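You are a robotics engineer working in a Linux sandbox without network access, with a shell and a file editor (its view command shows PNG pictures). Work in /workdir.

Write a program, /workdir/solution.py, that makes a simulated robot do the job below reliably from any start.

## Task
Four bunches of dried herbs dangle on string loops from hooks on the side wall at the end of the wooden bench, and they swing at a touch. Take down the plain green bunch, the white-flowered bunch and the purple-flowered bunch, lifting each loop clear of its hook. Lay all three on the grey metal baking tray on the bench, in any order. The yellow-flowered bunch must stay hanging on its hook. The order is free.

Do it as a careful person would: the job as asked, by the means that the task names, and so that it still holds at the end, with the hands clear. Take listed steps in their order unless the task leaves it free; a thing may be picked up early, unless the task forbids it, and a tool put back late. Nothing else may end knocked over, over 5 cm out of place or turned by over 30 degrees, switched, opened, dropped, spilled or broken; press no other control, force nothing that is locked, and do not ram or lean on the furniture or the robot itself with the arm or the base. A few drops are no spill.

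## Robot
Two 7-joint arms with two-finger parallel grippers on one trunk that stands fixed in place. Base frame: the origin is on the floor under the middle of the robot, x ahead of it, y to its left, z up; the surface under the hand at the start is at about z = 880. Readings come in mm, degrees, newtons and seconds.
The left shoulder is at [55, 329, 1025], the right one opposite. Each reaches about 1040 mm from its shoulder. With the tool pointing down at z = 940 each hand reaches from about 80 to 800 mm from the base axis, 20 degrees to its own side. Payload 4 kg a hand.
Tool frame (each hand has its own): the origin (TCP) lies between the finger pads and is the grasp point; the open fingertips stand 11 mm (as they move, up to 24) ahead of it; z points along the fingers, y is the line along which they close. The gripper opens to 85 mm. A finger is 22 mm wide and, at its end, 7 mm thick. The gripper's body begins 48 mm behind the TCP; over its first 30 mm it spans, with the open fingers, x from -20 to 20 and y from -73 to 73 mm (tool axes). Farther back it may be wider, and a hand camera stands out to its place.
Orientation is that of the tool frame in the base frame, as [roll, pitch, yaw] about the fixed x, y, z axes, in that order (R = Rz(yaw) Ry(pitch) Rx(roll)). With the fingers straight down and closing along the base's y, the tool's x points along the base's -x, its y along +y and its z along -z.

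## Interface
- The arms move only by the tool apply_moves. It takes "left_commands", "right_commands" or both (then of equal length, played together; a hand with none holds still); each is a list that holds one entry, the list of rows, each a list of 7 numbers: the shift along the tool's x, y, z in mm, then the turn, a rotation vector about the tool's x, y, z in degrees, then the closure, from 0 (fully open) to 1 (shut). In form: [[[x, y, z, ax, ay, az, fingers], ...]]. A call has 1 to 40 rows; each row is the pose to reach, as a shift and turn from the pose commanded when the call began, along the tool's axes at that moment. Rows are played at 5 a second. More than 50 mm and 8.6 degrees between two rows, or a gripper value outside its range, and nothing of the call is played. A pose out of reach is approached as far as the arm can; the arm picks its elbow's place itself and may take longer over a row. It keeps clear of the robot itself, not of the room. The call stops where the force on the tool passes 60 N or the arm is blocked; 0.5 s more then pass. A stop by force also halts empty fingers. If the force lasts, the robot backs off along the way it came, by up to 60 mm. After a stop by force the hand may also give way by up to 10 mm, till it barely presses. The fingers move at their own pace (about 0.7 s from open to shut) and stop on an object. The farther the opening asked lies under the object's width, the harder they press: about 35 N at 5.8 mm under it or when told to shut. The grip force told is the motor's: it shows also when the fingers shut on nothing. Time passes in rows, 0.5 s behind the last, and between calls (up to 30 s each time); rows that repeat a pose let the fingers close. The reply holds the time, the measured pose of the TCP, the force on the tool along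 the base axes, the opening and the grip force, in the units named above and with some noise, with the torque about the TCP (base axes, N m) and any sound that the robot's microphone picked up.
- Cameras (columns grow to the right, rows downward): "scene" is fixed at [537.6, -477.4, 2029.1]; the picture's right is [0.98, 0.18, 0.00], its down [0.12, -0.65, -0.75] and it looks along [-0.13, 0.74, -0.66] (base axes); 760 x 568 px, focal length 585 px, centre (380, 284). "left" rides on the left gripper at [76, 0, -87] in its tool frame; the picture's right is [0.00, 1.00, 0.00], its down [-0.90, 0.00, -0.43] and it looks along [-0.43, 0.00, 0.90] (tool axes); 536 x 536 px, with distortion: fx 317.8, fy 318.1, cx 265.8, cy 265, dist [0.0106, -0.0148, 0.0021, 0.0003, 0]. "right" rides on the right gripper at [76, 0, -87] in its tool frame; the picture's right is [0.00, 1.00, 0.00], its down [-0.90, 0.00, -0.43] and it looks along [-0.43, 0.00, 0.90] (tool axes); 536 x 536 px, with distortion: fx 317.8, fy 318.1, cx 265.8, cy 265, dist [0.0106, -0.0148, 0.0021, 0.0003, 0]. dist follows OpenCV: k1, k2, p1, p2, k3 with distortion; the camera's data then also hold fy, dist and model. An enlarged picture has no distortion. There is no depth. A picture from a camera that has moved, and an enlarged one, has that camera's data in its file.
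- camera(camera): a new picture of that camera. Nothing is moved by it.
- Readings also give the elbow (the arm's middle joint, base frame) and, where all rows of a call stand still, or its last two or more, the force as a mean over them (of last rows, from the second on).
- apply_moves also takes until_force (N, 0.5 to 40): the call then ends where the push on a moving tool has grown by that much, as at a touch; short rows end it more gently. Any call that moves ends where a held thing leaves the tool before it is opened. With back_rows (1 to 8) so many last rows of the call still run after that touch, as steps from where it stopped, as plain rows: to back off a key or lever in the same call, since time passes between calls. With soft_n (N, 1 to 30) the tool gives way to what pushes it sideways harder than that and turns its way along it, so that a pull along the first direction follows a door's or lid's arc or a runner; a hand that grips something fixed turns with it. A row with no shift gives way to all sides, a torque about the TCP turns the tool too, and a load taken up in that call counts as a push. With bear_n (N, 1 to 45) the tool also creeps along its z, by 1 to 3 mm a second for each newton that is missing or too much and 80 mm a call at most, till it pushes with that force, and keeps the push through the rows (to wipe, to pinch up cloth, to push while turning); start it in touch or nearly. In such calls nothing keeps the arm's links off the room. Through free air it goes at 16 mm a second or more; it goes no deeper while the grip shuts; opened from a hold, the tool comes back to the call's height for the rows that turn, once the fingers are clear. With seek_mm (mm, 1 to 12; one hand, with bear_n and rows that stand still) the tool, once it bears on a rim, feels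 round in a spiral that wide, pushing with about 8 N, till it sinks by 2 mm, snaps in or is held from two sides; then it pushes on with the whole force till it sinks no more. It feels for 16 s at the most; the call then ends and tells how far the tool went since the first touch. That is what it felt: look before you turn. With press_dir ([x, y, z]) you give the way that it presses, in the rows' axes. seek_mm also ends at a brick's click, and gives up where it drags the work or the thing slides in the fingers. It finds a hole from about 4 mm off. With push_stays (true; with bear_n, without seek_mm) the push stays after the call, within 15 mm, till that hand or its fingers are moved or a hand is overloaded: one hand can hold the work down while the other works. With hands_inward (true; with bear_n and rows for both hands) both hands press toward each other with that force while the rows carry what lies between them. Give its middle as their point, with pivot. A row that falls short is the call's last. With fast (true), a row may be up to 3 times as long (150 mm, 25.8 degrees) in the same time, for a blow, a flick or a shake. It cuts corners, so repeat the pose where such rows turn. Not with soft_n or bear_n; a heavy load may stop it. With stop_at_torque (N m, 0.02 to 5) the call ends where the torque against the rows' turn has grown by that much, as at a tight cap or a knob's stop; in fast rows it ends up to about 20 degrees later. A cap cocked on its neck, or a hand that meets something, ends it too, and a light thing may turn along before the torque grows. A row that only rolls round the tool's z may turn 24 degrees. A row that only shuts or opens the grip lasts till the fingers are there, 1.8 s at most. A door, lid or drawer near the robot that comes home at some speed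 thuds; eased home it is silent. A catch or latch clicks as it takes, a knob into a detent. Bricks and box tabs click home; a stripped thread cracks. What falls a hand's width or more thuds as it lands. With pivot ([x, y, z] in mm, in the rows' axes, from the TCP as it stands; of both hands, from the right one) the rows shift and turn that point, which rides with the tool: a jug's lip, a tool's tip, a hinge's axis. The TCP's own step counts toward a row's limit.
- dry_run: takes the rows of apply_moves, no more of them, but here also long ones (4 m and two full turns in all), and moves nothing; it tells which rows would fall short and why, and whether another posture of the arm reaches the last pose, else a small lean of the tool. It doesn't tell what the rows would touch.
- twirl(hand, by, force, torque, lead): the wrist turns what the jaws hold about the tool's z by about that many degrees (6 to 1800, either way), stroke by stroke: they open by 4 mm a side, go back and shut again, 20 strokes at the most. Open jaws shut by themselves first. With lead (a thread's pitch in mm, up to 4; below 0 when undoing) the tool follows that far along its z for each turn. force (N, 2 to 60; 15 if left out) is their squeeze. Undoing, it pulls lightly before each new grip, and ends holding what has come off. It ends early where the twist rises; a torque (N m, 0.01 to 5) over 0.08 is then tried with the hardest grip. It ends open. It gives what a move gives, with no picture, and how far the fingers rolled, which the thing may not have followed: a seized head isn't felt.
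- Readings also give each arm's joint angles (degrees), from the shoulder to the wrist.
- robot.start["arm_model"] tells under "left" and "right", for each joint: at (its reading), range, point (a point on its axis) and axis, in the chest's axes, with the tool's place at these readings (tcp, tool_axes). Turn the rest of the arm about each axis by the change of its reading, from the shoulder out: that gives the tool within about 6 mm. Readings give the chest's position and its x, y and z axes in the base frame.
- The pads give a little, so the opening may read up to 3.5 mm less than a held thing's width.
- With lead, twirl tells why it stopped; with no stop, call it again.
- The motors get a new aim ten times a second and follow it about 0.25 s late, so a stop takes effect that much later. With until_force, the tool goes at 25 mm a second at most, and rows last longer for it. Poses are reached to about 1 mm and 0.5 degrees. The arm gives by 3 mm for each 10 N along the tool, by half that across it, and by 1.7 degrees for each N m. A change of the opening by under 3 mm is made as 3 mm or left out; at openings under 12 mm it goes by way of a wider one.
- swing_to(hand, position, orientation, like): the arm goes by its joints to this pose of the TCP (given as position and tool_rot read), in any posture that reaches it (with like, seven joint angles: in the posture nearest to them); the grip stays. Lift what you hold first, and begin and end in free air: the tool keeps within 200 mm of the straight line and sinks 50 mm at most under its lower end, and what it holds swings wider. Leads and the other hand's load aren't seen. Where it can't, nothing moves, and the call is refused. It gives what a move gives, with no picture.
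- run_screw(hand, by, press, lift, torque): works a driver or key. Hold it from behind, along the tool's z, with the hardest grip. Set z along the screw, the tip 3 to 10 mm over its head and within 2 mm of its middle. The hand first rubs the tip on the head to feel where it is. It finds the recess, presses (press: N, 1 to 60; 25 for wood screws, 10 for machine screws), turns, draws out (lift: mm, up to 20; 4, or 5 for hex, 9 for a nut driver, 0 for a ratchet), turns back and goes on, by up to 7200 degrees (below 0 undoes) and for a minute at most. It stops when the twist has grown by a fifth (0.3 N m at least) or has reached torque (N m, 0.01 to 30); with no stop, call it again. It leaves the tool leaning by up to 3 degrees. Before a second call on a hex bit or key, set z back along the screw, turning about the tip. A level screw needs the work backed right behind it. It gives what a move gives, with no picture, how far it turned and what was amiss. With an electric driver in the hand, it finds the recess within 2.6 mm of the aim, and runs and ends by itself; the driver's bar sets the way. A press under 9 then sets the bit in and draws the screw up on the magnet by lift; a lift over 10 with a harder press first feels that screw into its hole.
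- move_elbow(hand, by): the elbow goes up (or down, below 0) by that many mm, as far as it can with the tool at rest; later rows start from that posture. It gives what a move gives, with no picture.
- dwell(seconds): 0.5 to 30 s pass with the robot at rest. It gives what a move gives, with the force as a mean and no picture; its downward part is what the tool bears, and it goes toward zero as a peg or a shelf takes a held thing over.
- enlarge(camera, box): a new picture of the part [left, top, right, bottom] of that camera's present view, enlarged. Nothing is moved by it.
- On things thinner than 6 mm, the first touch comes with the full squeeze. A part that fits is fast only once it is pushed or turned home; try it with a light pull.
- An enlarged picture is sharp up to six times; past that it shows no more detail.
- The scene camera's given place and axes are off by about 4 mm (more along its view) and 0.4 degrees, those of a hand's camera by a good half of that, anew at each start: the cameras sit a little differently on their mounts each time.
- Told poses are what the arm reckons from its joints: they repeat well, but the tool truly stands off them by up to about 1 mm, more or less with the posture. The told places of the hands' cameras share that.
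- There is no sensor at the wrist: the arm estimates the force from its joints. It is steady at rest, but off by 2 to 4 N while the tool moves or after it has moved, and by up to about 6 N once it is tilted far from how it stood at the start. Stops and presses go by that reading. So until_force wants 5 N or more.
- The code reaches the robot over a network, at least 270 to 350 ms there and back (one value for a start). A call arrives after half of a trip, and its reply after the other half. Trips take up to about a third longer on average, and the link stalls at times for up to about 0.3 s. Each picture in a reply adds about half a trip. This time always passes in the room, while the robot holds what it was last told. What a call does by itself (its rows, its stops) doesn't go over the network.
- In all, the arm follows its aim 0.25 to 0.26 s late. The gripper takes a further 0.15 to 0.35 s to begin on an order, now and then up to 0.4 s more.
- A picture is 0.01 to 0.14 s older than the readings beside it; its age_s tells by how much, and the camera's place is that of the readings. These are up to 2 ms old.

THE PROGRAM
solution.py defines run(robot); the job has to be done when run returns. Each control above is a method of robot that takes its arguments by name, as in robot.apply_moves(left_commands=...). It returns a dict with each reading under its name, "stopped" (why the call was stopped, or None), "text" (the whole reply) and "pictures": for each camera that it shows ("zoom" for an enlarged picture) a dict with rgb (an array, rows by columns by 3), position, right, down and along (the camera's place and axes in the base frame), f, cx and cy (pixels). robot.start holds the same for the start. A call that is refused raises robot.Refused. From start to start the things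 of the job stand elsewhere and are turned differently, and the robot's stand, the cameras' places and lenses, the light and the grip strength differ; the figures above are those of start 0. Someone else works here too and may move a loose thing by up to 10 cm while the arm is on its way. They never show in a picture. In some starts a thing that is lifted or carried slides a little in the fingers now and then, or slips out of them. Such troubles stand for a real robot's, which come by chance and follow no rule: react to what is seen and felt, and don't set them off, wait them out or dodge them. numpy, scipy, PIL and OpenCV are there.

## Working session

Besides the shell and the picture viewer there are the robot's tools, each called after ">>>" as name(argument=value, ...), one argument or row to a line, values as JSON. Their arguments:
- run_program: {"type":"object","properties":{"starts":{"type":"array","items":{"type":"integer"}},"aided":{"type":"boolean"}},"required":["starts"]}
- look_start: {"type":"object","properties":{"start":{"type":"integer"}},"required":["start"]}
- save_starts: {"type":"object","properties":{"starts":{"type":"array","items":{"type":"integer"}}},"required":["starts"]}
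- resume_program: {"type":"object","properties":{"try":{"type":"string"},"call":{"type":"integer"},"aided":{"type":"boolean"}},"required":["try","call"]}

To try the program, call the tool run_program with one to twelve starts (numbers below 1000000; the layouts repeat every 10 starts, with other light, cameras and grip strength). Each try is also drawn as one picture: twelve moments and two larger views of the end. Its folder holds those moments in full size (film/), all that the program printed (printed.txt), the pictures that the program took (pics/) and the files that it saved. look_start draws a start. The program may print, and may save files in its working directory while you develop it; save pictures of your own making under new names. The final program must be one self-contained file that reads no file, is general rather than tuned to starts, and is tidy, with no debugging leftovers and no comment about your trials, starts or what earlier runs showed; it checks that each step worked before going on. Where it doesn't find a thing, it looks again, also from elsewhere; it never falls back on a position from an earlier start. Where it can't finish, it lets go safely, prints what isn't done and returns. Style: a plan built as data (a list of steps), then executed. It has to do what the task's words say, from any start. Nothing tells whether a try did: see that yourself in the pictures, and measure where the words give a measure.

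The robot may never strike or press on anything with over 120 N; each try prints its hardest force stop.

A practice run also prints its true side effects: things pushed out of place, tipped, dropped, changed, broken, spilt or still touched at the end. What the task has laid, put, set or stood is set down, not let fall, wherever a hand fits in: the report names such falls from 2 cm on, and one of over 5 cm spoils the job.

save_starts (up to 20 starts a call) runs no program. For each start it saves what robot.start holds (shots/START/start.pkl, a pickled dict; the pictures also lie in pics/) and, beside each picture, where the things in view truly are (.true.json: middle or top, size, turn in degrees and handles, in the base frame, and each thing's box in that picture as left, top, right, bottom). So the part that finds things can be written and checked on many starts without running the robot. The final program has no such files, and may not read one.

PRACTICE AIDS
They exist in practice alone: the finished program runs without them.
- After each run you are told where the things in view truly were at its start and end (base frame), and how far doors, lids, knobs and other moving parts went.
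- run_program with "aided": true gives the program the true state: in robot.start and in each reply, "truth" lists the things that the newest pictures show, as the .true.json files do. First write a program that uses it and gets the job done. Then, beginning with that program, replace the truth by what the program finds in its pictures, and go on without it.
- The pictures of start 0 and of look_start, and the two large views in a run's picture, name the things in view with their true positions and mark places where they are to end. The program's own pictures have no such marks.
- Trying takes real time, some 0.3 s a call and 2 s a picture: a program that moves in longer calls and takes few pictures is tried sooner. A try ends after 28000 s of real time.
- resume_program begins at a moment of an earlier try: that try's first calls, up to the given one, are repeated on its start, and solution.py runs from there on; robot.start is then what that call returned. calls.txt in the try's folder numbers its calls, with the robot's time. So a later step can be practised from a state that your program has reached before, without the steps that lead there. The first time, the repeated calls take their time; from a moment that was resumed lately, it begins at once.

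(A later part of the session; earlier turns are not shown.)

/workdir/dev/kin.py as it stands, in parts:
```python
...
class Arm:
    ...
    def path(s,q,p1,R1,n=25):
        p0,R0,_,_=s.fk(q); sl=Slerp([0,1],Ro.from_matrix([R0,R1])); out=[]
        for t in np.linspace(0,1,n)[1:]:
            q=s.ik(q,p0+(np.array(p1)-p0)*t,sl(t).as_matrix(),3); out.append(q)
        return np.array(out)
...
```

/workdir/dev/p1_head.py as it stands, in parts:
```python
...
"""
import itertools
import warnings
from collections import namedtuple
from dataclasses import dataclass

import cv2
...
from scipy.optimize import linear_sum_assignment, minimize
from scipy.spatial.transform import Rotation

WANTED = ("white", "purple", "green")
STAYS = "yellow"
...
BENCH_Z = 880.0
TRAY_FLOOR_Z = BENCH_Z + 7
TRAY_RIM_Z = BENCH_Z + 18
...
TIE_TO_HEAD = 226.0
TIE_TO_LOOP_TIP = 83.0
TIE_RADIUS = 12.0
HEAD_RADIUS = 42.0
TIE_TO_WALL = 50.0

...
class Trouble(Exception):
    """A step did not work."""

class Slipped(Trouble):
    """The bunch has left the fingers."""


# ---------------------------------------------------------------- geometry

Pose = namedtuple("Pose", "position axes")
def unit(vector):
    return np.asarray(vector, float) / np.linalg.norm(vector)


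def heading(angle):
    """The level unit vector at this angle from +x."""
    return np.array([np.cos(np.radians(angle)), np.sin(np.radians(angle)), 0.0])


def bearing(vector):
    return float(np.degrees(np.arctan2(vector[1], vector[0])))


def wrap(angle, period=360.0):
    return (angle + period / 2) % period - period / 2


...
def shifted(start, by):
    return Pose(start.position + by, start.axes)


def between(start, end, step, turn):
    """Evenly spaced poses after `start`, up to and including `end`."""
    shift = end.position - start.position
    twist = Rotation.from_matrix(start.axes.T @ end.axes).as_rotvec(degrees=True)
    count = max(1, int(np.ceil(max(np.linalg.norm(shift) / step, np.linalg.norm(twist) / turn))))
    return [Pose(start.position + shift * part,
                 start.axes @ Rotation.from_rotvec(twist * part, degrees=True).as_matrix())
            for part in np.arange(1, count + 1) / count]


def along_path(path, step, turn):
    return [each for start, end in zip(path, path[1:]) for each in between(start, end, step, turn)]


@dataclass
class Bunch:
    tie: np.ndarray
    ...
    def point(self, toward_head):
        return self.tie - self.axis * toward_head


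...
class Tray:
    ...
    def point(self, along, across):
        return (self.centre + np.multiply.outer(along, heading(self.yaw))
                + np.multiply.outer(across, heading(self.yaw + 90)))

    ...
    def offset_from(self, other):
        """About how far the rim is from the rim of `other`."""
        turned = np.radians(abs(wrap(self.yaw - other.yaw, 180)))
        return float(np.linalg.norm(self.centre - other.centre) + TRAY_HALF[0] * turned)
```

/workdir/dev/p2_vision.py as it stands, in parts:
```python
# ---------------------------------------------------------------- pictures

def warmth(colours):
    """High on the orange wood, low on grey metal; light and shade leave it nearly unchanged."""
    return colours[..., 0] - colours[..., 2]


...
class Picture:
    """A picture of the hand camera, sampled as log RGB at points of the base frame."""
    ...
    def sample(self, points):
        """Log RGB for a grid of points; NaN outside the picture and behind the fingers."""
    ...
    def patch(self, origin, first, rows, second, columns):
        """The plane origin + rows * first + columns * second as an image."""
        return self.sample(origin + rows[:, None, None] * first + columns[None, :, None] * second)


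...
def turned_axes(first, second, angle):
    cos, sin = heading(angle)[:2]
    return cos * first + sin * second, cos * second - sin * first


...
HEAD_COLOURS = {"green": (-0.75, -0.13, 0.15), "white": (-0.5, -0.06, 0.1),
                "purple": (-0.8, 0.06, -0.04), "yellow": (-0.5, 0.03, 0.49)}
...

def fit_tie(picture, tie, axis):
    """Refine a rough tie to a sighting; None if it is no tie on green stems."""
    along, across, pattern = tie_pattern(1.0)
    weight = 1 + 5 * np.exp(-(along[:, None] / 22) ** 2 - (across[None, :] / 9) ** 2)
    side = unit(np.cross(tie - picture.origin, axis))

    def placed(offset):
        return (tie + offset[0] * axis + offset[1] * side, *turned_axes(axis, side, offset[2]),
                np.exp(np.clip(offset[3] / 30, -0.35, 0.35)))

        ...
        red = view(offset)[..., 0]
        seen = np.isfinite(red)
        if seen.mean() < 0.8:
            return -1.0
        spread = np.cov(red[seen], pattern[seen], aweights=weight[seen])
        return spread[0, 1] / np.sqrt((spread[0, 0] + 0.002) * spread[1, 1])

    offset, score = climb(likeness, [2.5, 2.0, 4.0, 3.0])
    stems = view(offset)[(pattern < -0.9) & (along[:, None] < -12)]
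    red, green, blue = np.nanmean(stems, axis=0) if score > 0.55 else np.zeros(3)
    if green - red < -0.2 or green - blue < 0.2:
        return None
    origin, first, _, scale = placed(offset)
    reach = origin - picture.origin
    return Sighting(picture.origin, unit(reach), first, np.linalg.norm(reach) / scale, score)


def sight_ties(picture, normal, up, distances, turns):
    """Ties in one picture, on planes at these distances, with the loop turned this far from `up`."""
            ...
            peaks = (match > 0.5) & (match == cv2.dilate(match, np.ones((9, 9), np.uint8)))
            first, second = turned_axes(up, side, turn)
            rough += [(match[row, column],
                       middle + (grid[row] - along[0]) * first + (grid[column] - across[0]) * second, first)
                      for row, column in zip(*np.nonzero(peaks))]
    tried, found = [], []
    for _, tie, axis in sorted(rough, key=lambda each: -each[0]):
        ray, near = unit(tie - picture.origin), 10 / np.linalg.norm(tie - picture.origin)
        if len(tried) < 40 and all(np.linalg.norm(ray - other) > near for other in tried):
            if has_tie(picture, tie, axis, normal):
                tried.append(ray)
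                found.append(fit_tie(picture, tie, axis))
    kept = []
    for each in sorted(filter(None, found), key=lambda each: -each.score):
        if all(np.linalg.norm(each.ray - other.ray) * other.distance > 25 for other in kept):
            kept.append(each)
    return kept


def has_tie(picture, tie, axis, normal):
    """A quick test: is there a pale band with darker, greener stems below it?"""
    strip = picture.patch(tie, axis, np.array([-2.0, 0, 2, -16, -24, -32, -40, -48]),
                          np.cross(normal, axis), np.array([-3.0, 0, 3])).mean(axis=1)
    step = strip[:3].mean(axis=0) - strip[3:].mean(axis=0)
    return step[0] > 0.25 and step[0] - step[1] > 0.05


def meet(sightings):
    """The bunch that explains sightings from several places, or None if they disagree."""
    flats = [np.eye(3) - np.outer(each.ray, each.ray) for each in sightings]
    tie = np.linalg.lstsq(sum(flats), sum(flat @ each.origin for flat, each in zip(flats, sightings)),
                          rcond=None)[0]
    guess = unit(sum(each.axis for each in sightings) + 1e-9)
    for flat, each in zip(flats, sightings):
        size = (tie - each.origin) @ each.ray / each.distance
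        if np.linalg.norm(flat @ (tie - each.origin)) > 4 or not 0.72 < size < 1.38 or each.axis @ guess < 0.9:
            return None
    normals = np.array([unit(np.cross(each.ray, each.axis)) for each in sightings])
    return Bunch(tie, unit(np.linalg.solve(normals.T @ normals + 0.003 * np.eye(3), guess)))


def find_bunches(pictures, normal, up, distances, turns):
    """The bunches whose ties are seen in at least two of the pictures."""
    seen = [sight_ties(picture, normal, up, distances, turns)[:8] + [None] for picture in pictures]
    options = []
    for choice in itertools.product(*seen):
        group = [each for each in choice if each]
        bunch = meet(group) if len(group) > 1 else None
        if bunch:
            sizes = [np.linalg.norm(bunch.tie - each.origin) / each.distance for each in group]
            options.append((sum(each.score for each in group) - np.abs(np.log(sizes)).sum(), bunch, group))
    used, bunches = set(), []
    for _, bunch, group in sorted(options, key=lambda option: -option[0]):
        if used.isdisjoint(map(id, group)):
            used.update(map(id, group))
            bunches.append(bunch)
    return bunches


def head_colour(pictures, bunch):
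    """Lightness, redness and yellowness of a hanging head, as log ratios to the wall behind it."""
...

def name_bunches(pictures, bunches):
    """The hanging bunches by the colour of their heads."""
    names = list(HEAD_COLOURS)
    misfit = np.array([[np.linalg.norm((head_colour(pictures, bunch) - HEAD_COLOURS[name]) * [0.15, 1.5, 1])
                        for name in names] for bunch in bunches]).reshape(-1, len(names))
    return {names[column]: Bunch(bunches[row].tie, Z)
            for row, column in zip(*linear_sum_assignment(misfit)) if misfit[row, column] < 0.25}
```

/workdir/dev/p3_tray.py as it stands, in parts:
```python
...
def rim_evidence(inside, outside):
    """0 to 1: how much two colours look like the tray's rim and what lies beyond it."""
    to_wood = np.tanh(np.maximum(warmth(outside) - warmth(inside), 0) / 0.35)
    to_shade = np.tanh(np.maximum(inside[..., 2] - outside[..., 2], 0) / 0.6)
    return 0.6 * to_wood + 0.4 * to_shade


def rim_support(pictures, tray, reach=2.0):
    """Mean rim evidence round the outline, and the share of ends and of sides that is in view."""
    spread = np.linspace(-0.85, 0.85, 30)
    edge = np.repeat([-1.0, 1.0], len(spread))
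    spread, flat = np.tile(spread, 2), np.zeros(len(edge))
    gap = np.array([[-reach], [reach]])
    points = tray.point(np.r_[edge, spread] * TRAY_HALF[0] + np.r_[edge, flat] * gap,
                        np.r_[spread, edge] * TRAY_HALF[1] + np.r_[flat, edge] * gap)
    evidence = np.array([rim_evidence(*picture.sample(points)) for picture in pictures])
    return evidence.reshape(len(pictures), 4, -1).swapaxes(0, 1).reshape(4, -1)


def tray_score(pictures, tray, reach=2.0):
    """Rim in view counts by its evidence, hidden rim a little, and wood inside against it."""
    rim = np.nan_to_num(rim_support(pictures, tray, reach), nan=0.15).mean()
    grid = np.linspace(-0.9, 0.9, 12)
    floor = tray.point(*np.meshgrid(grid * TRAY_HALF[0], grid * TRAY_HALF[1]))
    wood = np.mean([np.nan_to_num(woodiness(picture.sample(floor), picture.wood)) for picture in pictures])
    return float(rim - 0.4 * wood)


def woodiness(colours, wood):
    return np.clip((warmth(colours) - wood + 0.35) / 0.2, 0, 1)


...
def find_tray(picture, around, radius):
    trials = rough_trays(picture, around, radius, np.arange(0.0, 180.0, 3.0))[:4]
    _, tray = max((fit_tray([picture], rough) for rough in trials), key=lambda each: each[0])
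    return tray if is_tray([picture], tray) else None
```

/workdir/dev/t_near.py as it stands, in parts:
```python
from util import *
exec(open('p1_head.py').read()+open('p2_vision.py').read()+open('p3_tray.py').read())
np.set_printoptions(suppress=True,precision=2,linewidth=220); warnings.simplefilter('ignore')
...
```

```bash
cd /workdir/dev && python - <<'E'
import re
s=open('p1_head.py').read()
s=s.replace('''class Slipped(Trouble):
    """The bunch has left the fingers."""


''','')
s=s.replace('from dataclasses import dataclass\n','from dataclasses import dataclass, field\n')
s=s.replace('import itertools\n','import functools\nimport itertools\n')
s=s.replace('''TIE_TO_LOOP_TIP = 83.0
TIE_RADIUS = 12.0
HEAD_RADIUS = 42.0
''','''TIE_RADIUS = 12.0
TAPER = 0.133
''')
s=s.replace('''def between(start''','''def apart(first, second):
    """How much two poses differ, with 3 mm for each degree."""
    turn = np.degrees(Rotation.from_matrix(first.axes.T @ second.axes).magnitude())
    return float(np.linalg.norm(first.position - second.position) + 3 * turn)


def between(start''')
s=s.replace('''@dataclass
class Bunch:''','''def bunch_radius(toward_head):
    return TIE_RADIUS + TAPER * np.maximum(toward_head, 0)


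@dataclass(eq=False)
class Bunch:''')
s=s.replace('''        return self.tie - self.axis * toward_head
''','''        return self.tie - np.multiply.outer(toward_head, self.axis)

    def hangs(self):
        return self.tie[2] > BENCH_Z + TIE_TO_HEAD + 100

    def balls(self):
        """Rows of x, y, z and radius that fill the bunch."""
        spots = np.arange(-60.0, TIE_TO_HEAD - 10, 15)
        return np.column_stack([self.point(spots), bunch_radius(spots)])
''')
s=s.replace('@dataclass\nclass Tray','@dataclass(eq=False)\nclass Tray')
open('p1_head.py','w').write(s)

s=open('p2_vision.py').read()
old=s[s.index("    stems = view(offset)[(pattern"):s.index("    origin, first, _, scale = placed(offset)\n    reach")]
s=s.replace(old,'''    spine = view(offset)[:, np.abs(across) <= 2].mean(axis=1)
    ends, band, stems = (spine[(along >= low) & (along <= high)].mean(axis=0)
                         for low, high in ((10, 14), (-3, 3), (-50, -14)))
    if not (score > 0.55 and band[0] - ends[0] > 0.22 and is_band_on_stems(band, stems, 0.09)):
        return None
''')
old=s[s.index("def has_tie("):s.index("def meet(")]
s=s.replace(old,'')
s=s.replace('''def fit_tie(''','''def is_band_on_stems(band, stems, redder):
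    """True if the first colour is that of twine and the second that of green stems."""
    step = band - stems
    return step[0] > 0.25 and step[0] - step[1] > redder and warmth(band) > 0.4 and stems[1] - stems[0] > -0.2


def fit_tie(''')
s=s.replace('''        if len(tried) < 40 and all(np.linalg.norm(ray - other) > near for other in tried):
            if has_tie(picture, tie, axis, normal):
''','''        if len(tried) < 40 and all(np.linalg.norm(ray - other) > near for other in tried):
            spine = picture.patch(tie, axis, np.array([-2.0, 0, 2, -16, -24, -32, -40, -48]),
                                  np.cross(normal, axis), np.array([-3.0, 0, 3])).mean(axis=1)
            if is_band_on_stems(spine[:3].mean(axis=0), spine[3:].mean(axis=0), 0.05):
''')
old=s[s.index("    kept = []\n"):s.index("def meet(")]
s=s.replace(old,'''    return distinct(filter(None, found))


def distinct(sightings):
    """The best sighting of each tie in one picture, best first."""
    kept = []
    for each in sorted(sightings, key=lambda each: -each.score):
        if all(np.linalg.norm(each.ray - other.ray) * other.distance > 18 for other in kept):
            kept.append(each)
    return kept


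def sight_lying(picture):
    height = picture.origin[2] - TRAY_FLOOR_Z - TIE_RADIUS
    return sight_ties(picture, -Z, Y, [height], np.arange(0.0, 360.0, 12.0))


def sight_upright(picture, turns=(0.0,)):
    return sight_ties(picture, Y, Z, (190, 240, 300, 375, 470, 590), turns)


def on_plane(sighting, point, normal):
    return sighting.origin + sighting.ray * ((point - sighting.origin) @ normal) / (sighting.ray @ normal)


def resight(picture, bunch):
    """The bunch with its tie put right sideways by a close picture; None if it is not there."""
    reach = bunch.tie - picture.origin
    normal = unit(reach - bunch.axis * (reach @ bunch.axis))
    for each in sight_ties(picture, normal, bunch.axis, [reach @ normal], (-12.0, 0.0, 12.0)):
        tie = on_plane(each, bunch.tie, normal)
        if np.linalg.norm(tie - bunch.tie) < 30:
            return Bunch(tie, bunch.axis)
    return None


''')
s=s.replace('''def find_bunches(pictures, normal, up, distances, turns):
    """The bunches whose ties are seen in at least two of the pictures."""
    seen = [sight_ties(picture, normal, up, distances, turns)[:8] + [None] for picture in pictures]
    options = []
    for choice in itertools.product(*seen):''','''def triangulate(sightings_by_picture):
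    """The bunches whose ties are seen in at least two of the pictures, the surest first."""
    options = []
    for choice in itertools.product(*(sightings[:6] + [None] for sightings in sightings_by_picture)):''')
s=s.replace('''def name_bunches(pictures, bunches):
    """The hanging bunches by the colour of their heads."""
    names = list(HEAD_COLOURS)
    misfit = np.array([[np.linalg.norm((head_colour(pictures, bunch) - HEAD_COLOURS[name]) * [0.15, 1.5, 1])
                        for name in names] for bunch in bunches]).reshape(-1, len(names))
''','''def name_bunches(pictures, bunches, known):
    """The hanging bunches by the colour of their heads; one that is `known` keeps its name."""
    def unlike(bunch, name):
        if name in known and np.linalg.norm(known[name].tie - bunch.tie) < 40:
            return 0.0
        return np.linalg.norm((head_colour(pictures, bunch) - HEAD_COLOURS[name]) * [0.15, 1.5, 1])

    names = list(HEAD_COLOURS)
    misfit = np.array([[unlike(bunch, name) for name in names] for bunch in bunches]).reshape(-1, len(names))
''')
open('p2_vision.py','w').write(s)

s=open('p3_tray.py').read()
s=s.replace('"""Mean rim evidence round the outline, and the share of ends and of sides that is in view."""','"""Rim evidence along both ends and both sides, a row for each; NaN where it is hidden."""')
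s=s.replace('''    evidence = np.array([rim_evidence(*picture.sample(points)) for picture in pictures])
    return evidence.reshape(len(pictures), 4, -1).swapaxes(0, 1).reshape(4, -1)''','''    return rim_evidence(*picture.sample(points)).reshape(4, -1)''')
s=s.replace("np.mean([np.nan_to_num(woodiness(picture.sample(floor), picture.wood)) for picture in pictures])","np.nan_to_num(woodiness(picture.sample(floor), picture.wood)).mean()")
s=s.replace('[picture]','picture').replace('pictures','picture')
s=s.rstrip()+'''


def tray_is_at(picture, tray):
    support = rim_support(picture, tray, 6.0)
    return np.isfinite(support).any() and np.nanmean(support) > 0.4


def find_machines(pictures):
    """Balls that fill the space over the painted feet of the machines on the bench."""
    xs, ys = np.arange(400.0, 900.0, 5.0), np.arange(0.0, 850.0, 5.0)
    painted = np.zeros((len(xs), len(ys)), bool)
    for picture in pictures:
        top = picture.patch(TRAY_RIM_Z * Z, X, xs, Y, ys)
        painted |= (warmth(top) < picture.wood - 1.1) | (top[..., 0] - top[..., 1] > 0.75)
    feet = cv2.morphologyEx(np.uint8(painted), cv2.MORPH_OPEN, np.ones((3, 3)))
    feet = cv2.erode(cv2.dilate(feet, np.ones((21, 21))), np.ones((35, 35)))
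    return np.array([[xs[4 * row], ys[4 * column], BENCH_Z + height, 20.0]
                     for row, column in np.argwhere(feet[::4, ::4])
                     for height in range(20, 400, 30)]).reshape(-1, 4)


'''
open('p3_tray.py','w').write(s)
E
cat > p4_hand.py <<'E'
# ---------------------------------------------------------------- the hand

OPEN = 85.0
NARROWEST = 12.0
FIRM_GRIP = 17.0  # newtons; dried stems do not stand a hard grip
TOUCH = 8.0  # newtons

# Balls (x, y, z, radius) in the tool frame that fill the fingers, the wrist and the camera.
HAND_BALLS = np.array([[0, 28, 8, 9], [0, -28, 8, 9], [0, 36, -22, 17], [0, -36, -22, 17],
                       [0, 45, -60, 26], [0, -45, -60, 26], [0, 0, -100, 45], [0, 0, -150, 47],
                       [0, 0, -200, 47], [0, 0, -255, 50], [0, 0, -309, 62],
                       [78, 0, -95, 34], [58, 25, -162, 30], [58, -25, -162, 30]], float)

# How a bunch sits in the hand: the grip's distance from the tie, how far the stems lie ahead
# of the TCP, and the angle by which the head stands ahead of the fingers.
Hold = namedtuple("Hold", "along depth cant")


def room_along(path, balls, wall_y):
    """For each ball of the hand, its least gap to the balls, the wall and the bench on the path."""
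    centres = np.array([each.position + HAND_BALLS[:, :3] @ each.axes.T
                        for each in [path[0], *along_path(path, 25, 15)]])
    to_balls = (cdist(centres.reshape(-1, 3), balls[:, :3]) - balls[:, 3]).min(axis=1, initial=1e3)
    gaps = [to_balls.reshape(centres.shape[:2]), wall_y - centres[..., 1], centres[..., 2] - BENCH_Z]
    return np.min(gaps, axis=(0, 1)) - HAND_BALLS[:, 3]


def crowding(room):
    """Zero where the hand has ample room; grows quickly as it has less."""
    return float((np.maximum(np.minimum(HAND_BALLS[:, 3], 32) - room, 0) ** 2).sum() / 30)


class Hand:
    """The left hand. It keeps the way out of wherever it has gone."""

    def __init__(self, robot):
        self.robot = robot
        self.reading = robot.start
        self.opening = OPEN
        self.hold = None
        self.way_out = []

    @property
    def pose(self):
        turn = Rotation.from_euler("xyz", self.reading["left_tool_rot"], degrees=True)
        return Pose(np.array(self.reading["left_position"], float), turn.as_matrix())

    def rows(self, poses):
        now = self.pose
        return [[np.r_[now.axes.T @ (each.position - now.position),
                       Rotation.from_matrix(now.axes.T @ each.axes).as_rotvec(degrees=True),
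                       1 - self.opening / OPEN].tolist() for each in poses]]

    def play(self, poses, **options):
        """One call with a row for each pose; True if nothing stopped it."""
        self.reading = self.robot.apply_moves(left_commands=self.rows(poses), **options)
        stopped = self.reading["stopped"]
        if self.hold and stopped and "left the tool" in stopped:
            self.hold = None
            raise Trouble("the bunch slipped out of the fingers")
        return not stopped

    def attempt(self, *path, step=35.0, **options):
        """Go through these poses; True if nothing stopped the hand."""
        poses = along_path([self.pose, *path], step, 7.0)
        for first in range(0, len(poses), 30):
            if not self.play(along_path([self.pose, *poses[first:first + 30]], 45.0, 8.0), **options):
                return False
        return True

    def move(self, *path, within=40.0, **options):
        if not self.attempt(*path, **options):
            raise Trouble(f"the hand was {self.reading['stopped']}")
        if apart(self.pose, path[-1]) > within:
            raise Trouble("the arm does not reach")

    def reaches(self, *path):
        poses = along_path([self.pose, *path], 150.0, 30.0)
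        return "fall short" not in self.robot.dry_run(left_commands=self.rows(poses))["text"]

    def swing(self, target, posture):
        """Go to a pose in free air and take up about this posture of the arm."""
        turn = Rotation.from_matrix(target.axes).as_euler("xyz", degrees=True)
        try:
            self.reading = self.robot.swing_to(hand="left", position=target.position.tolist(),
                                               orientation=turn.tolist(), like=list(posture))
        except self.robot.Refused:
            self.move(target)
        if self.reading["stopped"]:
            raise Trouble(f"the arm was {self.reading['stopped']}")

    def leave(self):
        """Follow what is left of the way out."""
        if self.way_out:
            way, now = [self.way_out[0], *along_path(self.way_out, 30.0, 6.0)], self.pose
            nearest = int(np.argmin([apart(now, each) for each in way]))
            self.move(*way[min(nearest + 1, len(way) - 1):], within=np.inf)
            self.way_out = []

    def look(self, view=None):
        if view:
            self.move(view, within=np.inf)
        return Picture(self.robot.camera(camera="left")["pictures"]["left"], self.opening < OPEN)

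    def set_opening(self, width):
        self.opening = float(np.clip(width, NARROWEST, OPEN))
        self.play([self.pose] * 2)

    def grip(self, hold, first_opening):
        self.set_opening(first_opening)
        self.hold = hold
        self.firm_up()

    def firm_up(self):
        """Close in small steps until the grip is firm, also after the tapering stems have slid."""
        while self.reading["left_gripper_force"] < FIRM_GRIP and self.opening > NARROWEST + 3:
            self.set_opening(self.opening - 3.1)
        if self.reading["left_gripper_force"] < 3:
            self.hold = None
            raise Trouble("there is no bunch in the fingers")

    def release(self, width):
        self.hold = None
        self.set_opening(width)


E
cat > p5_job.py <<'E'
# ---------------------------------------------------------------- what is known, and the ways to go

SLOTS = (0, -1, 1)  # places on the tray, side by side: the middle one first
SLOT_SPACING = 84.0  # between the heads
SLOT_FAN = 7.0  # the ties lie closer together than the heads
SLOT_HEAD = 146.0  # from the middle of the tray

HOOK_HOLD = Hold(along=3.0, depth=6.0, cant=0.0)
UNHOOK_LIFT = 29.0  # brings the widest part of the loop level with the hook's tip

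LANE_X = 370.0  # the hand travels over the front part of the bench, clear of the machines
HOME = pose([LANE_X, 360, 1220], raised=10)
HOOK_VIEWS = [pose([420, 350, 1340]), pose([320, 350, 1340]), pose([380, 400, 1430], raised=95),
              pose([320, 430, 1360], facing=100), pose([450, 430, 1360], facing=80)]
VIEWING_POSTURE = (-90, -28, -92, 90, 60, 94, -92)  # elbow up and away from the wall
REACHING_POSTURE = (-80, -25, -85, 98, 62, 94, -93)


@dataclass
class Job:
    hand: Hand
    row_y: float = None  # of the hanging ties
    hanging: dict = field(default_factory=dict)
    taken_down: set = field(default_factory=set)
    tray: Tray = None
    loose: list = field(default_factory=list)  # bunches on the tray or the bench
    machines: np.ndarray = field(default_factory=lambda: np.empty((0, 4)))
    slot: int = 0
    tries: Counter = field(default_factory=Counter)
    failed_grasps: list = field(default_factory=list)

    def obstacles(self, bunches):
        return np.vstack([self.machines, *(bunch.balls() for bunch in bunches)])

    def to_take(self):
        return [name for name in WANTED if name in self.hanging and self.tries[name] < 4]

    def missing(self):
        """How many of the wanted bunches were seen neither on a hook nor below."""
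        return sum(name not in self.hanging for name in WANTED) - len(self.loose)

    def hub(self):
        """The pose in free air from which the whole tray is in view."""
        x, y, _ = self.tray.centre
        return pose([np.clip(x, LANE_X - 30, LANE_X + 50), np.clip(y - 25, self.row_y - 420, self.row_y - 200),
                     BENCH_Z + 350], raised=10)

    def bench_views(self):
        return [pose([LANE_X + x, self.row_y - back, BENCH_Z + height], facing, raised)
                for x, back, height, facing, raised in ((0, 290, 410, 90, 22), (90, 370, 400, 100, 55),
                                                        (-50, 370, 400, 80, 55), (60, 220, 350, 90, 40))]

    def slot_place(self, slot):
        axis = heading(self.tray.yaw - slot * SLOT_FAN)
        tie = self.tray.point(-SLOT_HEAD, slot * SLOT_SPACING) + TIE_TO_HEAD * axis
        return Bunch(np.r_[tie[:2], TRAY_FLOOR_Z + TIE_RADIUS], axis)

    def is_on_tray(self, bunch):
        return (min(self.tray.margin(bunch.tie), self.tray.margin(bunch.point(200))) > 18
                and bunch.tie[2] < TRAY_FLOOR_Z + 45)

    def slot_of(self, bunch):
        for slot in SLOTS:
            misses = (self.slot_place(slot).point([0, 200]) - bunch.point([0, 200]))[:, :2]
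            if np.linalg.norm(misses, axis=1).max() < 36 and self.is_on_tray(bunch):
                return slot
        return None

    def free_slots(self):
        return [slot for slot in SLOTS if slot not in map(self.slot_of, self.loose)]

    def ground(self, point):
        """The height of the bench, the rim or the tray's floor under a point."""
        margin = self.tray.margin(point)
        return BENCH_Z if margin < -5 else TRAY_RIM_Z if margin < 18 else TRAY_FLOOR_Z


def way_from_hook(job, grasp):
    """Straight off the wall, then sideways over the bench, and tipping down to the hub."""
    sideways = np.clip(LANE_X - grasp.position[0], -70, 70)
    return [grasp, shifted(grasp, -55 * Y), shifted(grasp, sideways * X - 125 * Y),
            pose([LANE_X, job.row_y - 175, grasp.position[2] - 20], raised=75), job.hub()]


def way_from_slot(job, slot, hold, hanging):
    """The least crowded way up from a slot (down, low, near and high poses), and its cost."""
    place = job.slot_place(slot)
    facing = bearing(place.axis)
    down = place.point(hold.along)
    down[2] = TRAY_FLOOR_Z + max(26.0, bunch_radius(hold.along) + hold.depth)
    low, near = down + 45 * Z - 7 * place.axis, down + 90 * Z - 24 * place.axis
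    high = np.array([near[0], min(near[1], job.row_y - 190), BENCH_Z + 270])
    balls, options = job.obstacles(hanging), []
    for lean in range(0, 25, 6):
        way = [pose(spot, facing, max(-4 - hold.cant, -16) + lean) for spot in (down, low, near, high)]
        options.append((way, crowding(room_along(way, balls, job.row_y + TIE_TO_WALL)) + 0.5 * lean))
    return min(options, key=lambda option: option[1])


def arrange(job):
    """The order of the hanging bunches and of the free slots that leaves the hand the most room.

    A bunch that is in the hand gets the first slot.
    """
    @functools.lru_cache(maxsize=None)
    def cost(slot, gone):
        hanging = [bunch for name, bunch in job.hanging.items() if name not in gone]
        return way_from_slot(job, slot, HOOK_HOLD if gone else job.hold, hanging)[1]

    def total(option):
        names, slots = option
        stages = [frozenset(names[:count]) for count in range(0 if job.hand.hold else 1, len(names) + 1)]
        return round(sum(map(cost, slots, stages)) / 3) + 10 * job.tries[slots[0]]

    return min(itertools.product(itertools.permutations(job.to_take()),
                                 itertools.permutations(job.free_slots() or SLOTS)), key=total)


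def grasp_opening(hold):
    return min(2 * bunch_radius(hold.along) + 24, OPEN)


def stray_grasp(job, bunch, along, roll, cant, skew):
    """A grasp across the stems with the fingertips just clear of the ground, and its hold."""
    toward = -Z if abs(bunch.axis[2]) < 0.7 else Y
    square = unit(toward - bunch.axis * (toward @ bunch.axis))
    x, z = turned_axes(bunch.axis, Rotation.from_rotvec(bunch.axis * roll, degrees=True).apply(square), cant)
    axes = np.column_stack([*turned_axes(x, np.cross(z, x), skew), z])
    spot, radius = bunch.point(along), bunch_radius(along)
    tips = [spot + axes @ [edge, side * out, ahead] for edge in (-11, 11) for side in (-1, 1)
            for out, ahead in ((radius + 5, 23), (radius + 19, 21))]
    too_low = max(job.ground(tip) + 2 - tip[2] for tip in tips)
    depth = max(6.0, too_low / max(-z[2], 0.1))
    return Pose(spot - depth * z, axes), Hold(along, depth, cant)


def ways_to_stray(job, bunch):
    """Holds for a bunch that has gone astray, each with its way out to the hub; best first."""
    balls = job.obstacles([each for each in [*job.hanging.values(), *job.loose] if each is not bunch])
    pivot = np.array([LANE_X, job.row_y - 310, BENCH_Z + 320])

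    def turning(facing):
        return pose(pivot + 70 * heading(facing), facing, 0)

    options = []
    for along, roll, cant, skew in itertools.product((3, 35, 70, 105), (0, -15, 15, -30, 30, -55, 55),
                                                     (-40, -24, -8, 10, 28), (0, -18, 18)):
        grasp, hold = stray_grasp(job, bunch, along, roll, cant, skew)
        if hold.depth > 18:
            continue
        facing = wrap(bearing(grasp.axes[:, 1]) + 20) + 70
        way = [grasp, shifted(grasp, -100 * grasp.axes[:, 2]), turning(facing)]
        room = room_along(way, balls, job.row_y + TIE_TO_WALL)
        if room.min() > -3:
            turns = [turning(each) for each in np.linspace(facing, 90, int(abs(facing - 90) / 30) + 2)[1:]]
            awkward = 0.15 * along + 0.2 * abs(roll) + 0.1 * abs(cant + 8) + abs(skew) + 20 * grasp.axes[2, 2]
            failed = sum(apart(grasp, other) < 70 for other in job.failed_grasps)
            options.append((crowding(room) + awkward + 25 * failed, hold, way + turns + [job.hub()]))
    return [(hold, way) for _, hold, way in sorted(options, key=lambda option: option[0])]


# ---------------------------------------------------------------- steps

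def leave_start(job):
    """Draw back from the wall before turning."""
    start = job.hand.pose
    job.hand.move(shifted(start, min(540 - start.position[1], 0) * Y), HOME)


def survey_hooks(job):
    """Find and name what hangs, from as many places as it takes to see all that should be there."""
    job.hand.swing(HOOK_VIEWS[0], VIEWING_POSTURE)
    pictures, sightings, found = [], [], {}
    for view in HOOK_VIEWS:
        pictures.append(job.hand.look(view))
        sightings.append(sight_upright(pictures[-1]))
        found = name_bunches(pictures, [each for each in triangulate(sightings) if each.hangs()], job.hanging)
        if set(found) | job.taken_down == set(HEAD_COLOURS):
            break
    job.hanging = found
    job.taken_down -= set(found)
    if found:
        job.row_y = job.row_y or float(np.median([bunch.tie[1] for bunch in found.values()]))
    elif job.row_y is None:
        raise Trouble("no bunch is seen on the hooks")


def locate_tray(job):
    """Find the tray from the hub, or else from all over the bench; returns the hub's picture."""
    def seen_from(view, around, radius):
        picture = job.hand.look(view)
        tray = find_tray(picture, around, radius)
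        if tray:
            like = job.tray.yaw if job.loose and job.tray else 45.0
            job.tray = Tray(tray.centre, like + wrap(tray.yaw - like, 180))
        return picture if tray else None

    for view in [None] * bool(job.tray) + job.bench_views():
        if view is None or seen_from(view, [LANE_X, job.row_y - 350], 380):
            picture = seen_from(job.hub(), job.tray.centre, 150)
            if picture and apart(job.hand.pose, job.hub()) > 40:
                picture = seen_from(job.hub(), job.tray.centre, 150)
            if picture:
                return picture
    raise Trouble("the tray is not seen")


def look_at_tray(job):
    """Locate the tray and the bunches that lie in its slots; returns the ties seen from the hub."""
    sightings = sight_lying(locate_tray(job))
    level = job.slot_place(0).tie
    by_slot = {job.slot_of(bunch): bunch
               for bunch in (Bunch(on_plane(each, level, Z), each.axis) for each in reversed(sightings))}
    job.loose = [bunch for slot, bunch in by_slot.items() if slot is not None]
    return sightings


def survey_bench(job):
    """Look at the tray, and search the bench for any bunch that is neither on it nor on a hook."""
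    sightings = [look_at_tray(job)]
    if job.missing() > 0:
        pictures = [job.hand.look(view) for view in job.bench_views()]
        sightings += [distinct(sight_lying(each) + sight_upright(each, np.arange(-48.0, 49.0, 12.0)))
                      for each in pictures]
        found = [each for each in triangulate(sightings) if each.tie[2] > BENCH_Z - 15 and not each.hangs()]
        job.loose = found + [each for each in job.loose
                             if all(np.linalg.norm((each.tie - other.tie)[:2]) > 30 for other in found)]
        job.machines = find_machines(pictures)
        job.hand.move(job.hub())


def steady_sight(job, bunch):
    """The bunch as seen from close by, once it is at rest."""
    for _ in range(6):
        seen = resight(job.hand.look(), bunch)
        if seen is None:
            break
        if np.linalg.norm(seen.tie - bunch.tie) < 5:
            return seen
        bunch = seen
        job.hand.robot.dwell(seconds=1.3)
    raise Trouble("the bunch is not seen at rest in its place")


def take_hold(job, name):
    """Grip a hanging bunch by its tie."""
    hand = job.hand
    job.tries[name] += 1

    def grasp(bunch):
        return pose(bunch.point(HOOK_HOLD.along) - HOOK_HOLD.depth * Y)

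    rough = grasp(job.hanging[name])
    hand.swing(pose([LANE_X - 40, job.row_y - 260, rough.position[2] - 15]), REACHING_POSTURE)
    hand.way_out = way_from_hook(job, rough)
    hand.move(shifted(rough, -170 * Y), shifted(rough, -100 * Y))
    hand.move(grasp(steady_sight(job, job.hanging[name])), step=15, within=12)
    hand.grip(HOOK_HOLD, 2 * bunch_radius(HOOK_HOLD.along) - 6.3)


def unhook(job, name):
    """Lift the loop over the hook's tip and draw it off; hang it back if it catches."""
    hand = job.hand
    gripped = hand.pose
    way = way_from_hook(job, pose(gripped.position + UNHOOK_LIFT * Z))
    hand.move(way[0], step=6)
    hand.firm_up()
    if not hand.attempt(*way[1:3], step=5, until_force=TOUCH):
        hand.move(way[0], step=8)
        hand.attempt(gripped, step=5, until_force=TOUCH)
        hand.release(OPEN)
        raise Trouble("the loop caught on its hook")
    hand.way_out = way
    hand.firm_up()
    del job.hanging[name]
    job.taken_down.add(name)


def pick_up(job, bunch):
    """Grip a bunch that has gone astray, and lift it."""
    hand = job.hand
    job.tries["strays"] += 1
    reachable = (each for each in ways_to_stray(job, bunch)[:40] if hand.reaches(*reversed(each[1])))
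    hold, way = next(reachable, (None, None))
    if hold is None:
        raise Trouble("the hand cannot get at the fallen bunch")
    job.failed_grasps.append(way[0])
    hand.way_out = way
    hand.move(*reversed(way[2:]))
    hand.move(way[1], step=10, until_force=1.5 * TOUCH)
    seen = resight(hand.look(), bunch) or bunch
    side = way[0].axes[:, 1]
    grasp = shifted(way[0], side * ((seen.tie - bunch.tie) @ side))
    hand.set_opening(grasp_opening(hold))
    hand.attempt(grasp, step=5, until_force=TOUCH)
    if apart(hand.pose, grasp) > 10:
        raise Trouble("something is in the way of the fingers")
    hand.grip(hold, 2 * bunch_radius(hold.along))
    hand.move(shifted(grasp, 12 * Z), way[1], step=10)
    hand.firm_up()
    job.failed_grasps.pop()
    job.loose.remove(bunch)


def carry_to_hub(job):
    job.hand.leave()
    job.hand.firm_up()


def bring_over_slot(job):
    """Come down over the best free slot, making sure on the way that the tray stays put."""
    hand = job.hand
    for attempt in range(4):
        before = job.tray
        locate_tray(job)
        job.slot = arrange(job)[1][0]
        way, _ = way_from_slot(job, job.slot, hand.hold, job.hanging.values())
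        hand.way_out = way + [job.hub()]
        hand.move(way[3], way[2], step=25)
        if tray_is_at(hand.look(), job.tray) or (attempt and job.tray.offset_from(before) < 10):
            return
        carry_to_hub(job)
    raise Trouble("the tray does not stay in one place")


def lay_down(job):
    """Lower the bunch until it lies on the tray, let go and withdraw."""
    hand = job.hand
    down, low = hand.way_out[:2]
    hand.attempt(low, down, step=5, until_force=TOUCH)
    if hand.pose.position[2] > down.position[2] + 20:
        job.tries[job.slot] += 1
        raise Trouble("the hand met something above the tray")
    hand.release(grasp_opening(hand.hold))
    withdraw(job)


def check_laid(job):
    count = len(job.loose) + 1
    look_at_tray(job)
    if len(job.loose) < count:
        raise Trouble("a bunch is not seen in its place on the tray")


def withdraw(job):
    """Get back to free air; with empty fingers, loosen them first and end with them open."""
    hand = job.hand
    if not hand.hold and hand.opening < grasp_opening(HOOK_HOLD):
        hand.release(grasp_opening(HOOK_HOLD))
    hand.leave()
    if not hand.hold:
        hand.release(OPEN)


def let_go(job):
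    """Set a bunch that is still held down on whatever is below the hub."""
    hand = job.hand
    if hand.hold:
        above = pose(hand.pose.position, raised=0)
        hand.attempt(above, pose([*above.position[:2], BENCH_Z + 26], raised=0), step=5, until_force=TOUCH)
        hand.release(grasp_opening(hand.hold))
        hand.move(above)


# ---------------------------------------------------------------- the plan

Step = namedtuple("Step", "action arguments", defaults=[()])

SURVEY = [Step(survey_hooks), Step(survey_bench)]
LAY = [Step(carry_to_hub), Step(bring_over_slot), Step(lay_down), Step(check_laid)]
FINISH = [Step(withdraw), Step(let_go)]
MOST_PLANS = 24


def make_plan(job):
    """The steps for what the last survey shows is left to do; empty if there is nothing."""
    strays = [bunch for bunch in job.loose if job.slot_of(bunch) is None]
    if not job.to_take() and all(map(job.is_on_tray, strays)):
        return []
    if strays and job.tries["strays"] < 6:
        topmost = max(strays, key=lambda bunch: bunch.point(100)[2])
        return [Step(pick_up, (topmost,)), *LAY, Step(survey_bench)]
    plan = []
    for name in arrange(job)[0]:
        plan += [Step(take_hold, (name,)), Step(unhook, (name,)), *LAY]
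    return plan and plan + SURVEY


def recovery_plan(job):
    return [*LAY, *SURVEY] if job.hand.hold else [Step(withdraw), *SURVEY]


def execute(job, plan):
    """Run the steps in order; stop and return False at the first that does not work."""
    for step in plan:
        try:
            step.action(job, *step.arguments)
        except (Trouble, job.hand.robot.Refused) as trouble:
            print(f"{step.action.__name__}: {trouble}")
            return False
    return True


def left_undone(job):
    undone = [f"the {name} bunch still hangs" for name in WANTED if name in job.hanging]
    laid = sum(map(job.is_on_tray, job.loose))
    if laid < len(WANTED):
        undone.append(f"only {laid} of {len(WANTED)} bunches are seen on the tray")
    if STAYS not in job.hanging:
        undone.append(f"the {STAYS} bunch is not seen on its hook")
    return undone


def run(robot):
    warnings.filterwarnings("ignore", message="Gimbal lock")
    job = Job(Hand(robot))
    plan = [Step(leave_start), *SURVEY]
    for _ in range(MOST_PLANS):
        plan = make_plan(job) if execute(job, plan) else recovery_plan(job)
        if not plan:
            break
    execute(job, FINISH)
    undone = left_undone(job)
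    print("Not done: " + "; ".join(undone) if undone
          else f"Done: three bunches lie on the tray and the {STAYS} one still hangs.")
E
sed -i 's/HOOK_HOLD if gone else job.hold/HOOK_HOLD if gone else job.hand.hold/' p5_job.py
sed -i 's/^from collections import namedtuple/from collections import Counter, namedtuple/; s/^from scipy.spatial.transform import Rotation/from scipy.spatial.distance import cdist\nfrom scipy.spatial.transform import Rotation/' p1_head.py
cat > wrap.py <<'E'


# ======== development wrapper
import pickle, time, traceback
_run = run
_f = open('log.txt', 'w')
def log(*a):
    _f.write(' '.join(map(str, a)) + '\n'); _f.flush()
class Spy:
    def __init__(s, r): s.r = r; s.start = r.start; s.Refused = r.Refused; s.rec = []; s.T = {}; s.step = ''; s.last = r.start; s.job=None
    def __getattr__(s, name):
        def call(**kw):
            t = getattr(s.r, name)(**kw)
            for o in t.get('truth', []): s.T[o['name'].replace('dried ', '').replace(' bunch', '').replace('baking ', '')] = o
            if name == 'camera':
                s.rec.append(dict(name=s.step, pic=t['pictures'][kw['camera']], truth=dict(s.T), width=s.last['left_grip_width']))
                log('   pic', len(s.rec) - 1, *[f"{k}:{np.int_(s.T[k]['handles'][0]).tolist()}/{bearing(np.subtract(s.T[k]['handles'][0],s.T[k]['centre'])):.0f}/{s.T[k]['tilt']}" for k in ('mint', 'yarrow', 'oregano') if k in s.T and s.T[k]['handles'][0][2]<1350], *([s.T['tray']['centre'][:2], s.T['tray']['yaw']] if 'tray' in s.T else []))
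            elif name == 'dry_run': log('   dry', t['text'][:110])
            else:
                s.last = t
                log('  ', name[:5], t['time'], np.int_(np.round(t['left_position'])).tolist(), 'F', np.int_(t['left_contact_force']).tolist(), 'w', t['left_grip_width'], t['left_gripper_force'], 'q', np.int_(t['left_joint angles']).tolist(), np.int_(t['left_elbow']).tolist(), (t['stopped'] or '')[:70], *[l for l in t['text'].split('\n') if l.startswith('heard')])
            return t
        return call
_execute = execute
def execute(job, plan):
    for step in plan:
        job.hand.robot.step = step.action.__name__; t0=time.process_time()
        log(step.action.__name__, step.arguments)
        ok = _execute(job, [step])
        if step.action.__name__ in ('survey_hooks',): log('   =>', {k: b.tie.round().tolist() for k, b in job.hanging.items()})
        if step.action.__name__ in ('survey_bench', 'check_laid', 'bring_over_slot') and job.tray: log('   =>', job.tray.centre[:2].round(), round(job.tray.yaw), 'slot', job.slot, [(b.tie.round().tolist(), b.axis.round(2).tolist(), job.slot_of(b)) for b in job.loose], 'cpu', round(time.process_time()-t0,1))
        if not ok: log('   FAILED'); return False
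    return True
def run(robot):
    spy = Spy(robot)
    try: _run(spy)
    finally: pickle.dump(spy.rec, open('rec.pkl', 'wb'))
E
cat > build.sh <<'E'
#!/bin/sh
# usage: build.sh [extra files to append]
cd /workdir/dev && cat p1_head.py p2_vision.py p3_tray.py p4_hand.py p5_job.py > core.py && cat core.py "$@" > ../solution.py && python -m py_compile core.py
E
chmod +x build.sh && ./build.sh wrap.py && wc -l core.py && python -m pyflakes core.py
```

```text
1041 core.py
python3.13: No module named pyflakes
```

>>> run_program(
  starts=[9,4],
  aided=true,
)

```text
start 9: the program ran to its end; ended at 203 s after 86 calls; force stops 0; side effects: none; picture: runs/007_start9/film.png
truly, at the start (base frame, mm): dried mint bunch middle [190.0, 780.0, 1295.0], turned 0.0 degrees; baking tray middle [365.0, 303.0, 889.0], turned -92.0 degrees; dried yarrow bunch middle [320.0, 780.0, 1295.0], turned 0.0 degrees; dried oregano bunch middle [450.0, 780.0, 1295.0], turned 0.0 degrees; dried tansy bunch middle [580.0, 780.0, 1295.0], turned 0.0 degrees; pitter plunger middle [400.0, -390.0, 1045.0], slid to -0.0 (shut 0.0, open 36.0); cherry pitter middle [407.0, -390.0, 942.0], turned -90.0 degrees; cherry middle [329.0, -284.0, 894.0], turned -6.0 degrees; cherry middle [342.0, -268.0, 894.0], turned 86.0 degrees; cherry middle [316.0, -269.0, 894.0], turned -103.0 degrees; cherry middle [328.0, -252.0, 894.0], turned 176.0 degrees; cherry saucer middle [330.0, -270.0, 888.0], turned -90.0 degrees; jar steriliser lid middle [618.0, -100.0, 1104.0], turned to -0.0 degrees (shut 0.0, open 92.0); washed jar middle [330.0, -50.0, 939.0], turned -90.0 degrees; jar steriliser switch middle [474.0, -72.0, 914.0], turned to -12.0 degrees (shut -12.0, open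 12.0); jar steriliser middle [621.0, -100.0, 985.0], turned -90.0 degrees
truly, at the end (base frame, mm): dried mint bunch middle [298.0, 300.0, 909.0], turned -11.0 degrees; baking tray middle [364.0, 300.0, 889.0], turned -91.0 degrees; dried yarrow bunch middle [362.0, 305.0, 909.0], turned 2.0 degrees; dried oregano bunch middle [436.0, 306.0, 909.0], turned 7.0 degrees; dried tansy bunch middle [580.0, 780.0, 1295.0], turned 0.0 degrees; pitter plunger middle [400.0, -390.0, 1045.0], slid to -0.0 (shut 0.0, open 36.0); cherry pitter middle [407.0, -390.0, 942.0], turned -90.0 degrees; cherry middle [329.0, -284.0, 894.0], turned -6.0 degrees; cherry middle [342.0, -268.0, 894.0], turned 86.0 degrees; cherry middle [316.0, -269.0, 894.0], turned -103.0 degrees; cherry middle [328.0, -252.0, 894.0], turned 176.0 degrees; cherry saucer middle [330.0, -270.0, 888.0], turned -90.0 degrees; jar steriliser lid middle [618.0, -100.0, 1104.0], turned to -0.0 degrees (shut 0.0, open 92.0); washed jar middle [330.0, -50.0, 939.0], turned -90.0 degrees; jar steriliser switch middle [474.0, -72.0, 914.0], turned to -12.0 degrees (shut -12.0, open 12.0); seamer lever middle [670.0, 541.0, 1218.0], turned to -0.0 degrees (shut 0.0, open 85.0)
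truly, parts that move: pitter plunger slides from 0 (shut) to 36 (open) mm: -0 at the start, -0 to -0 on the way, -0 at the end; jar steriliser lid turns from 0 (shut) to 92 (open) degrees: -0 at the start, -0 to -0 on the way, -0 at the end; jar steriliser switch turns from -12 (shut) to 12 (open) degrees: -12 at the start, -12 to -12 on the way, -12 at the end; seamer lever turns from 0 (shut) to 85 (open) degrees: -0 at the start, -0 to -0 on the way, -0 at the end; capper lever turns from 0 (shut) to 85 (open) degrees: -0 at the start, -0 to -0 on the way, -0 at the end; seamer ram slides from 0 (shut) to 40 (open) mm: 0 at the start, 0 to 0 on the way, 0 at the end
Done: three bunches lie on the tray and the yellow one still hangs.

start 4: the program ran to its end; ended at 207 s after 88 calls; force stops 0; side effects: none; picture: runs/007_start4/film.png
truly, at the start (base frame, mm): dried mint bunch middle [140.0, 680.0, 1295.0], turned 0.0 degrees; baking tray middle [296.0, 510.0, 889.0], turned 88.0 degrees; dried yarrow bunch middle [270.0, 680.0, 1295.0], turned 0.0 degrees; dried oregano bunch middle [400.0, 680.0, 1295.0], turned 0.0 degrees; dried tansy bunch middle [530.0, 680.0, 1295.0], turned 0.0 degrees; pitter plunger middle [350.0, -490.0, 1045.0], slid to -0.0 (shut 0.0, open 36.0); jar steriliser lid middle [568.0, -200.0, 1104.0], turned to -0.0 degrees (shut 0.0, open 92.0); cherry middle [292.0, -368.0, 894.0], turned 86.0 degrees; cherry pitter middle [357.0, -490.0, 942.0], turned -90.0 degrees; cherry middle [278.0, -352.0, 894.0], turned 176.0 degrees; cherry middle [279.0, -384.0, 894.0], turned -6.0 degrees; cherry middle [266.0, -369.0, 894.0], turned -103.0 degrees; cherry saucer middle [280.0, -370.0, 888.0], turned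 -90.0 degrees; jar steriliser switch middle [424.0, -172.0, 914.0], turned to -12.0 degrees (shut -12.0, open 12.0); washed jar middle [280.0, -150.0, 939.0], turned -90.0 degrees; jar steriliser middle [571.0, -200.0, 985.0], turned -90.0 degrees
truly, at the end (base frame, mm): dried mint bunch middle [371.0, 512.0, 909.0], turned 5.0 degrees; baking tray middle [296.0, 510.0, 889.0], turned 88.0 degrees; dried yarrow bunch middle [298.0, 516.0, 909.0], turned -6.0 degrees; dried oregano bunch middle [224.0, 519.0, 909.0], turned -10.0 degrees; dried tansy bunch middle [530.0, 680.0, 1295.0], turned 0.0 degrees; pitter plunger middle [350.0, -490.0, 1045.0], slid to -0.0 (shut 0.0, open 36.0); jar steriliser lid middle [568.0, -200.0, 1104.0], turned to -0.0 degrees (shut 0.0, open 92.0); cherry middle [292.0, -368.0, 894.0], turned 86.0 degrees; cherry pitter middle [357.0, -490.0, 942.0], turned -90.0 degrees; cherry middle [278.0, -352.0, 894.0], turned 176.0 degrees; cherry middle [279.0, -384.0, 894.0], turned -6.0 degrees; cherry middle [266.0, -369.0, 894.0], turned -103.0 degrees; cherry saucer middle [280.0, -370.0, 888.0], turned -90.0 degrees; jar steriliser switch middle [424.0, -172.0, 914.0], turned to -12.0 degrees (shut -12.0, open 12.0); seamer lever middle [620.0, 546.0, 1218.0], turned to -0.0 degrees (shut 0.0, open 85.0); washed jar middle [280.0, -150.0, 939.0], turned -90.0 degrees
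truly, parts that move: pitter plunger slides from 0 (shut) to 36 (open) mm: -0 at the start, -0 to -0 on the way, -0 at the end; jar steriliser lid turns from 0 (shut) to 92 (open) degrees: -0 at the start, -0 to -0 on the way, -0 at the end; jar steriliser switch turns from -12 (shut) to 12 (open) degrees: -12 at the start, -12 to -12 on the way, -12 at the end; seamer lever turns from 0 (shut) to 85 (open) degrees: -0 at the start, -0 to -0 on the way, -0 at the end; seamer ram slides from 0 (shut) to 40 (open) mm: 0 at the start, 0 to 0 on the way, 0 at the end
lay_down: the hand met something above the tray
Done: three bunches lie on the tray and the yellow one still hangs.
```

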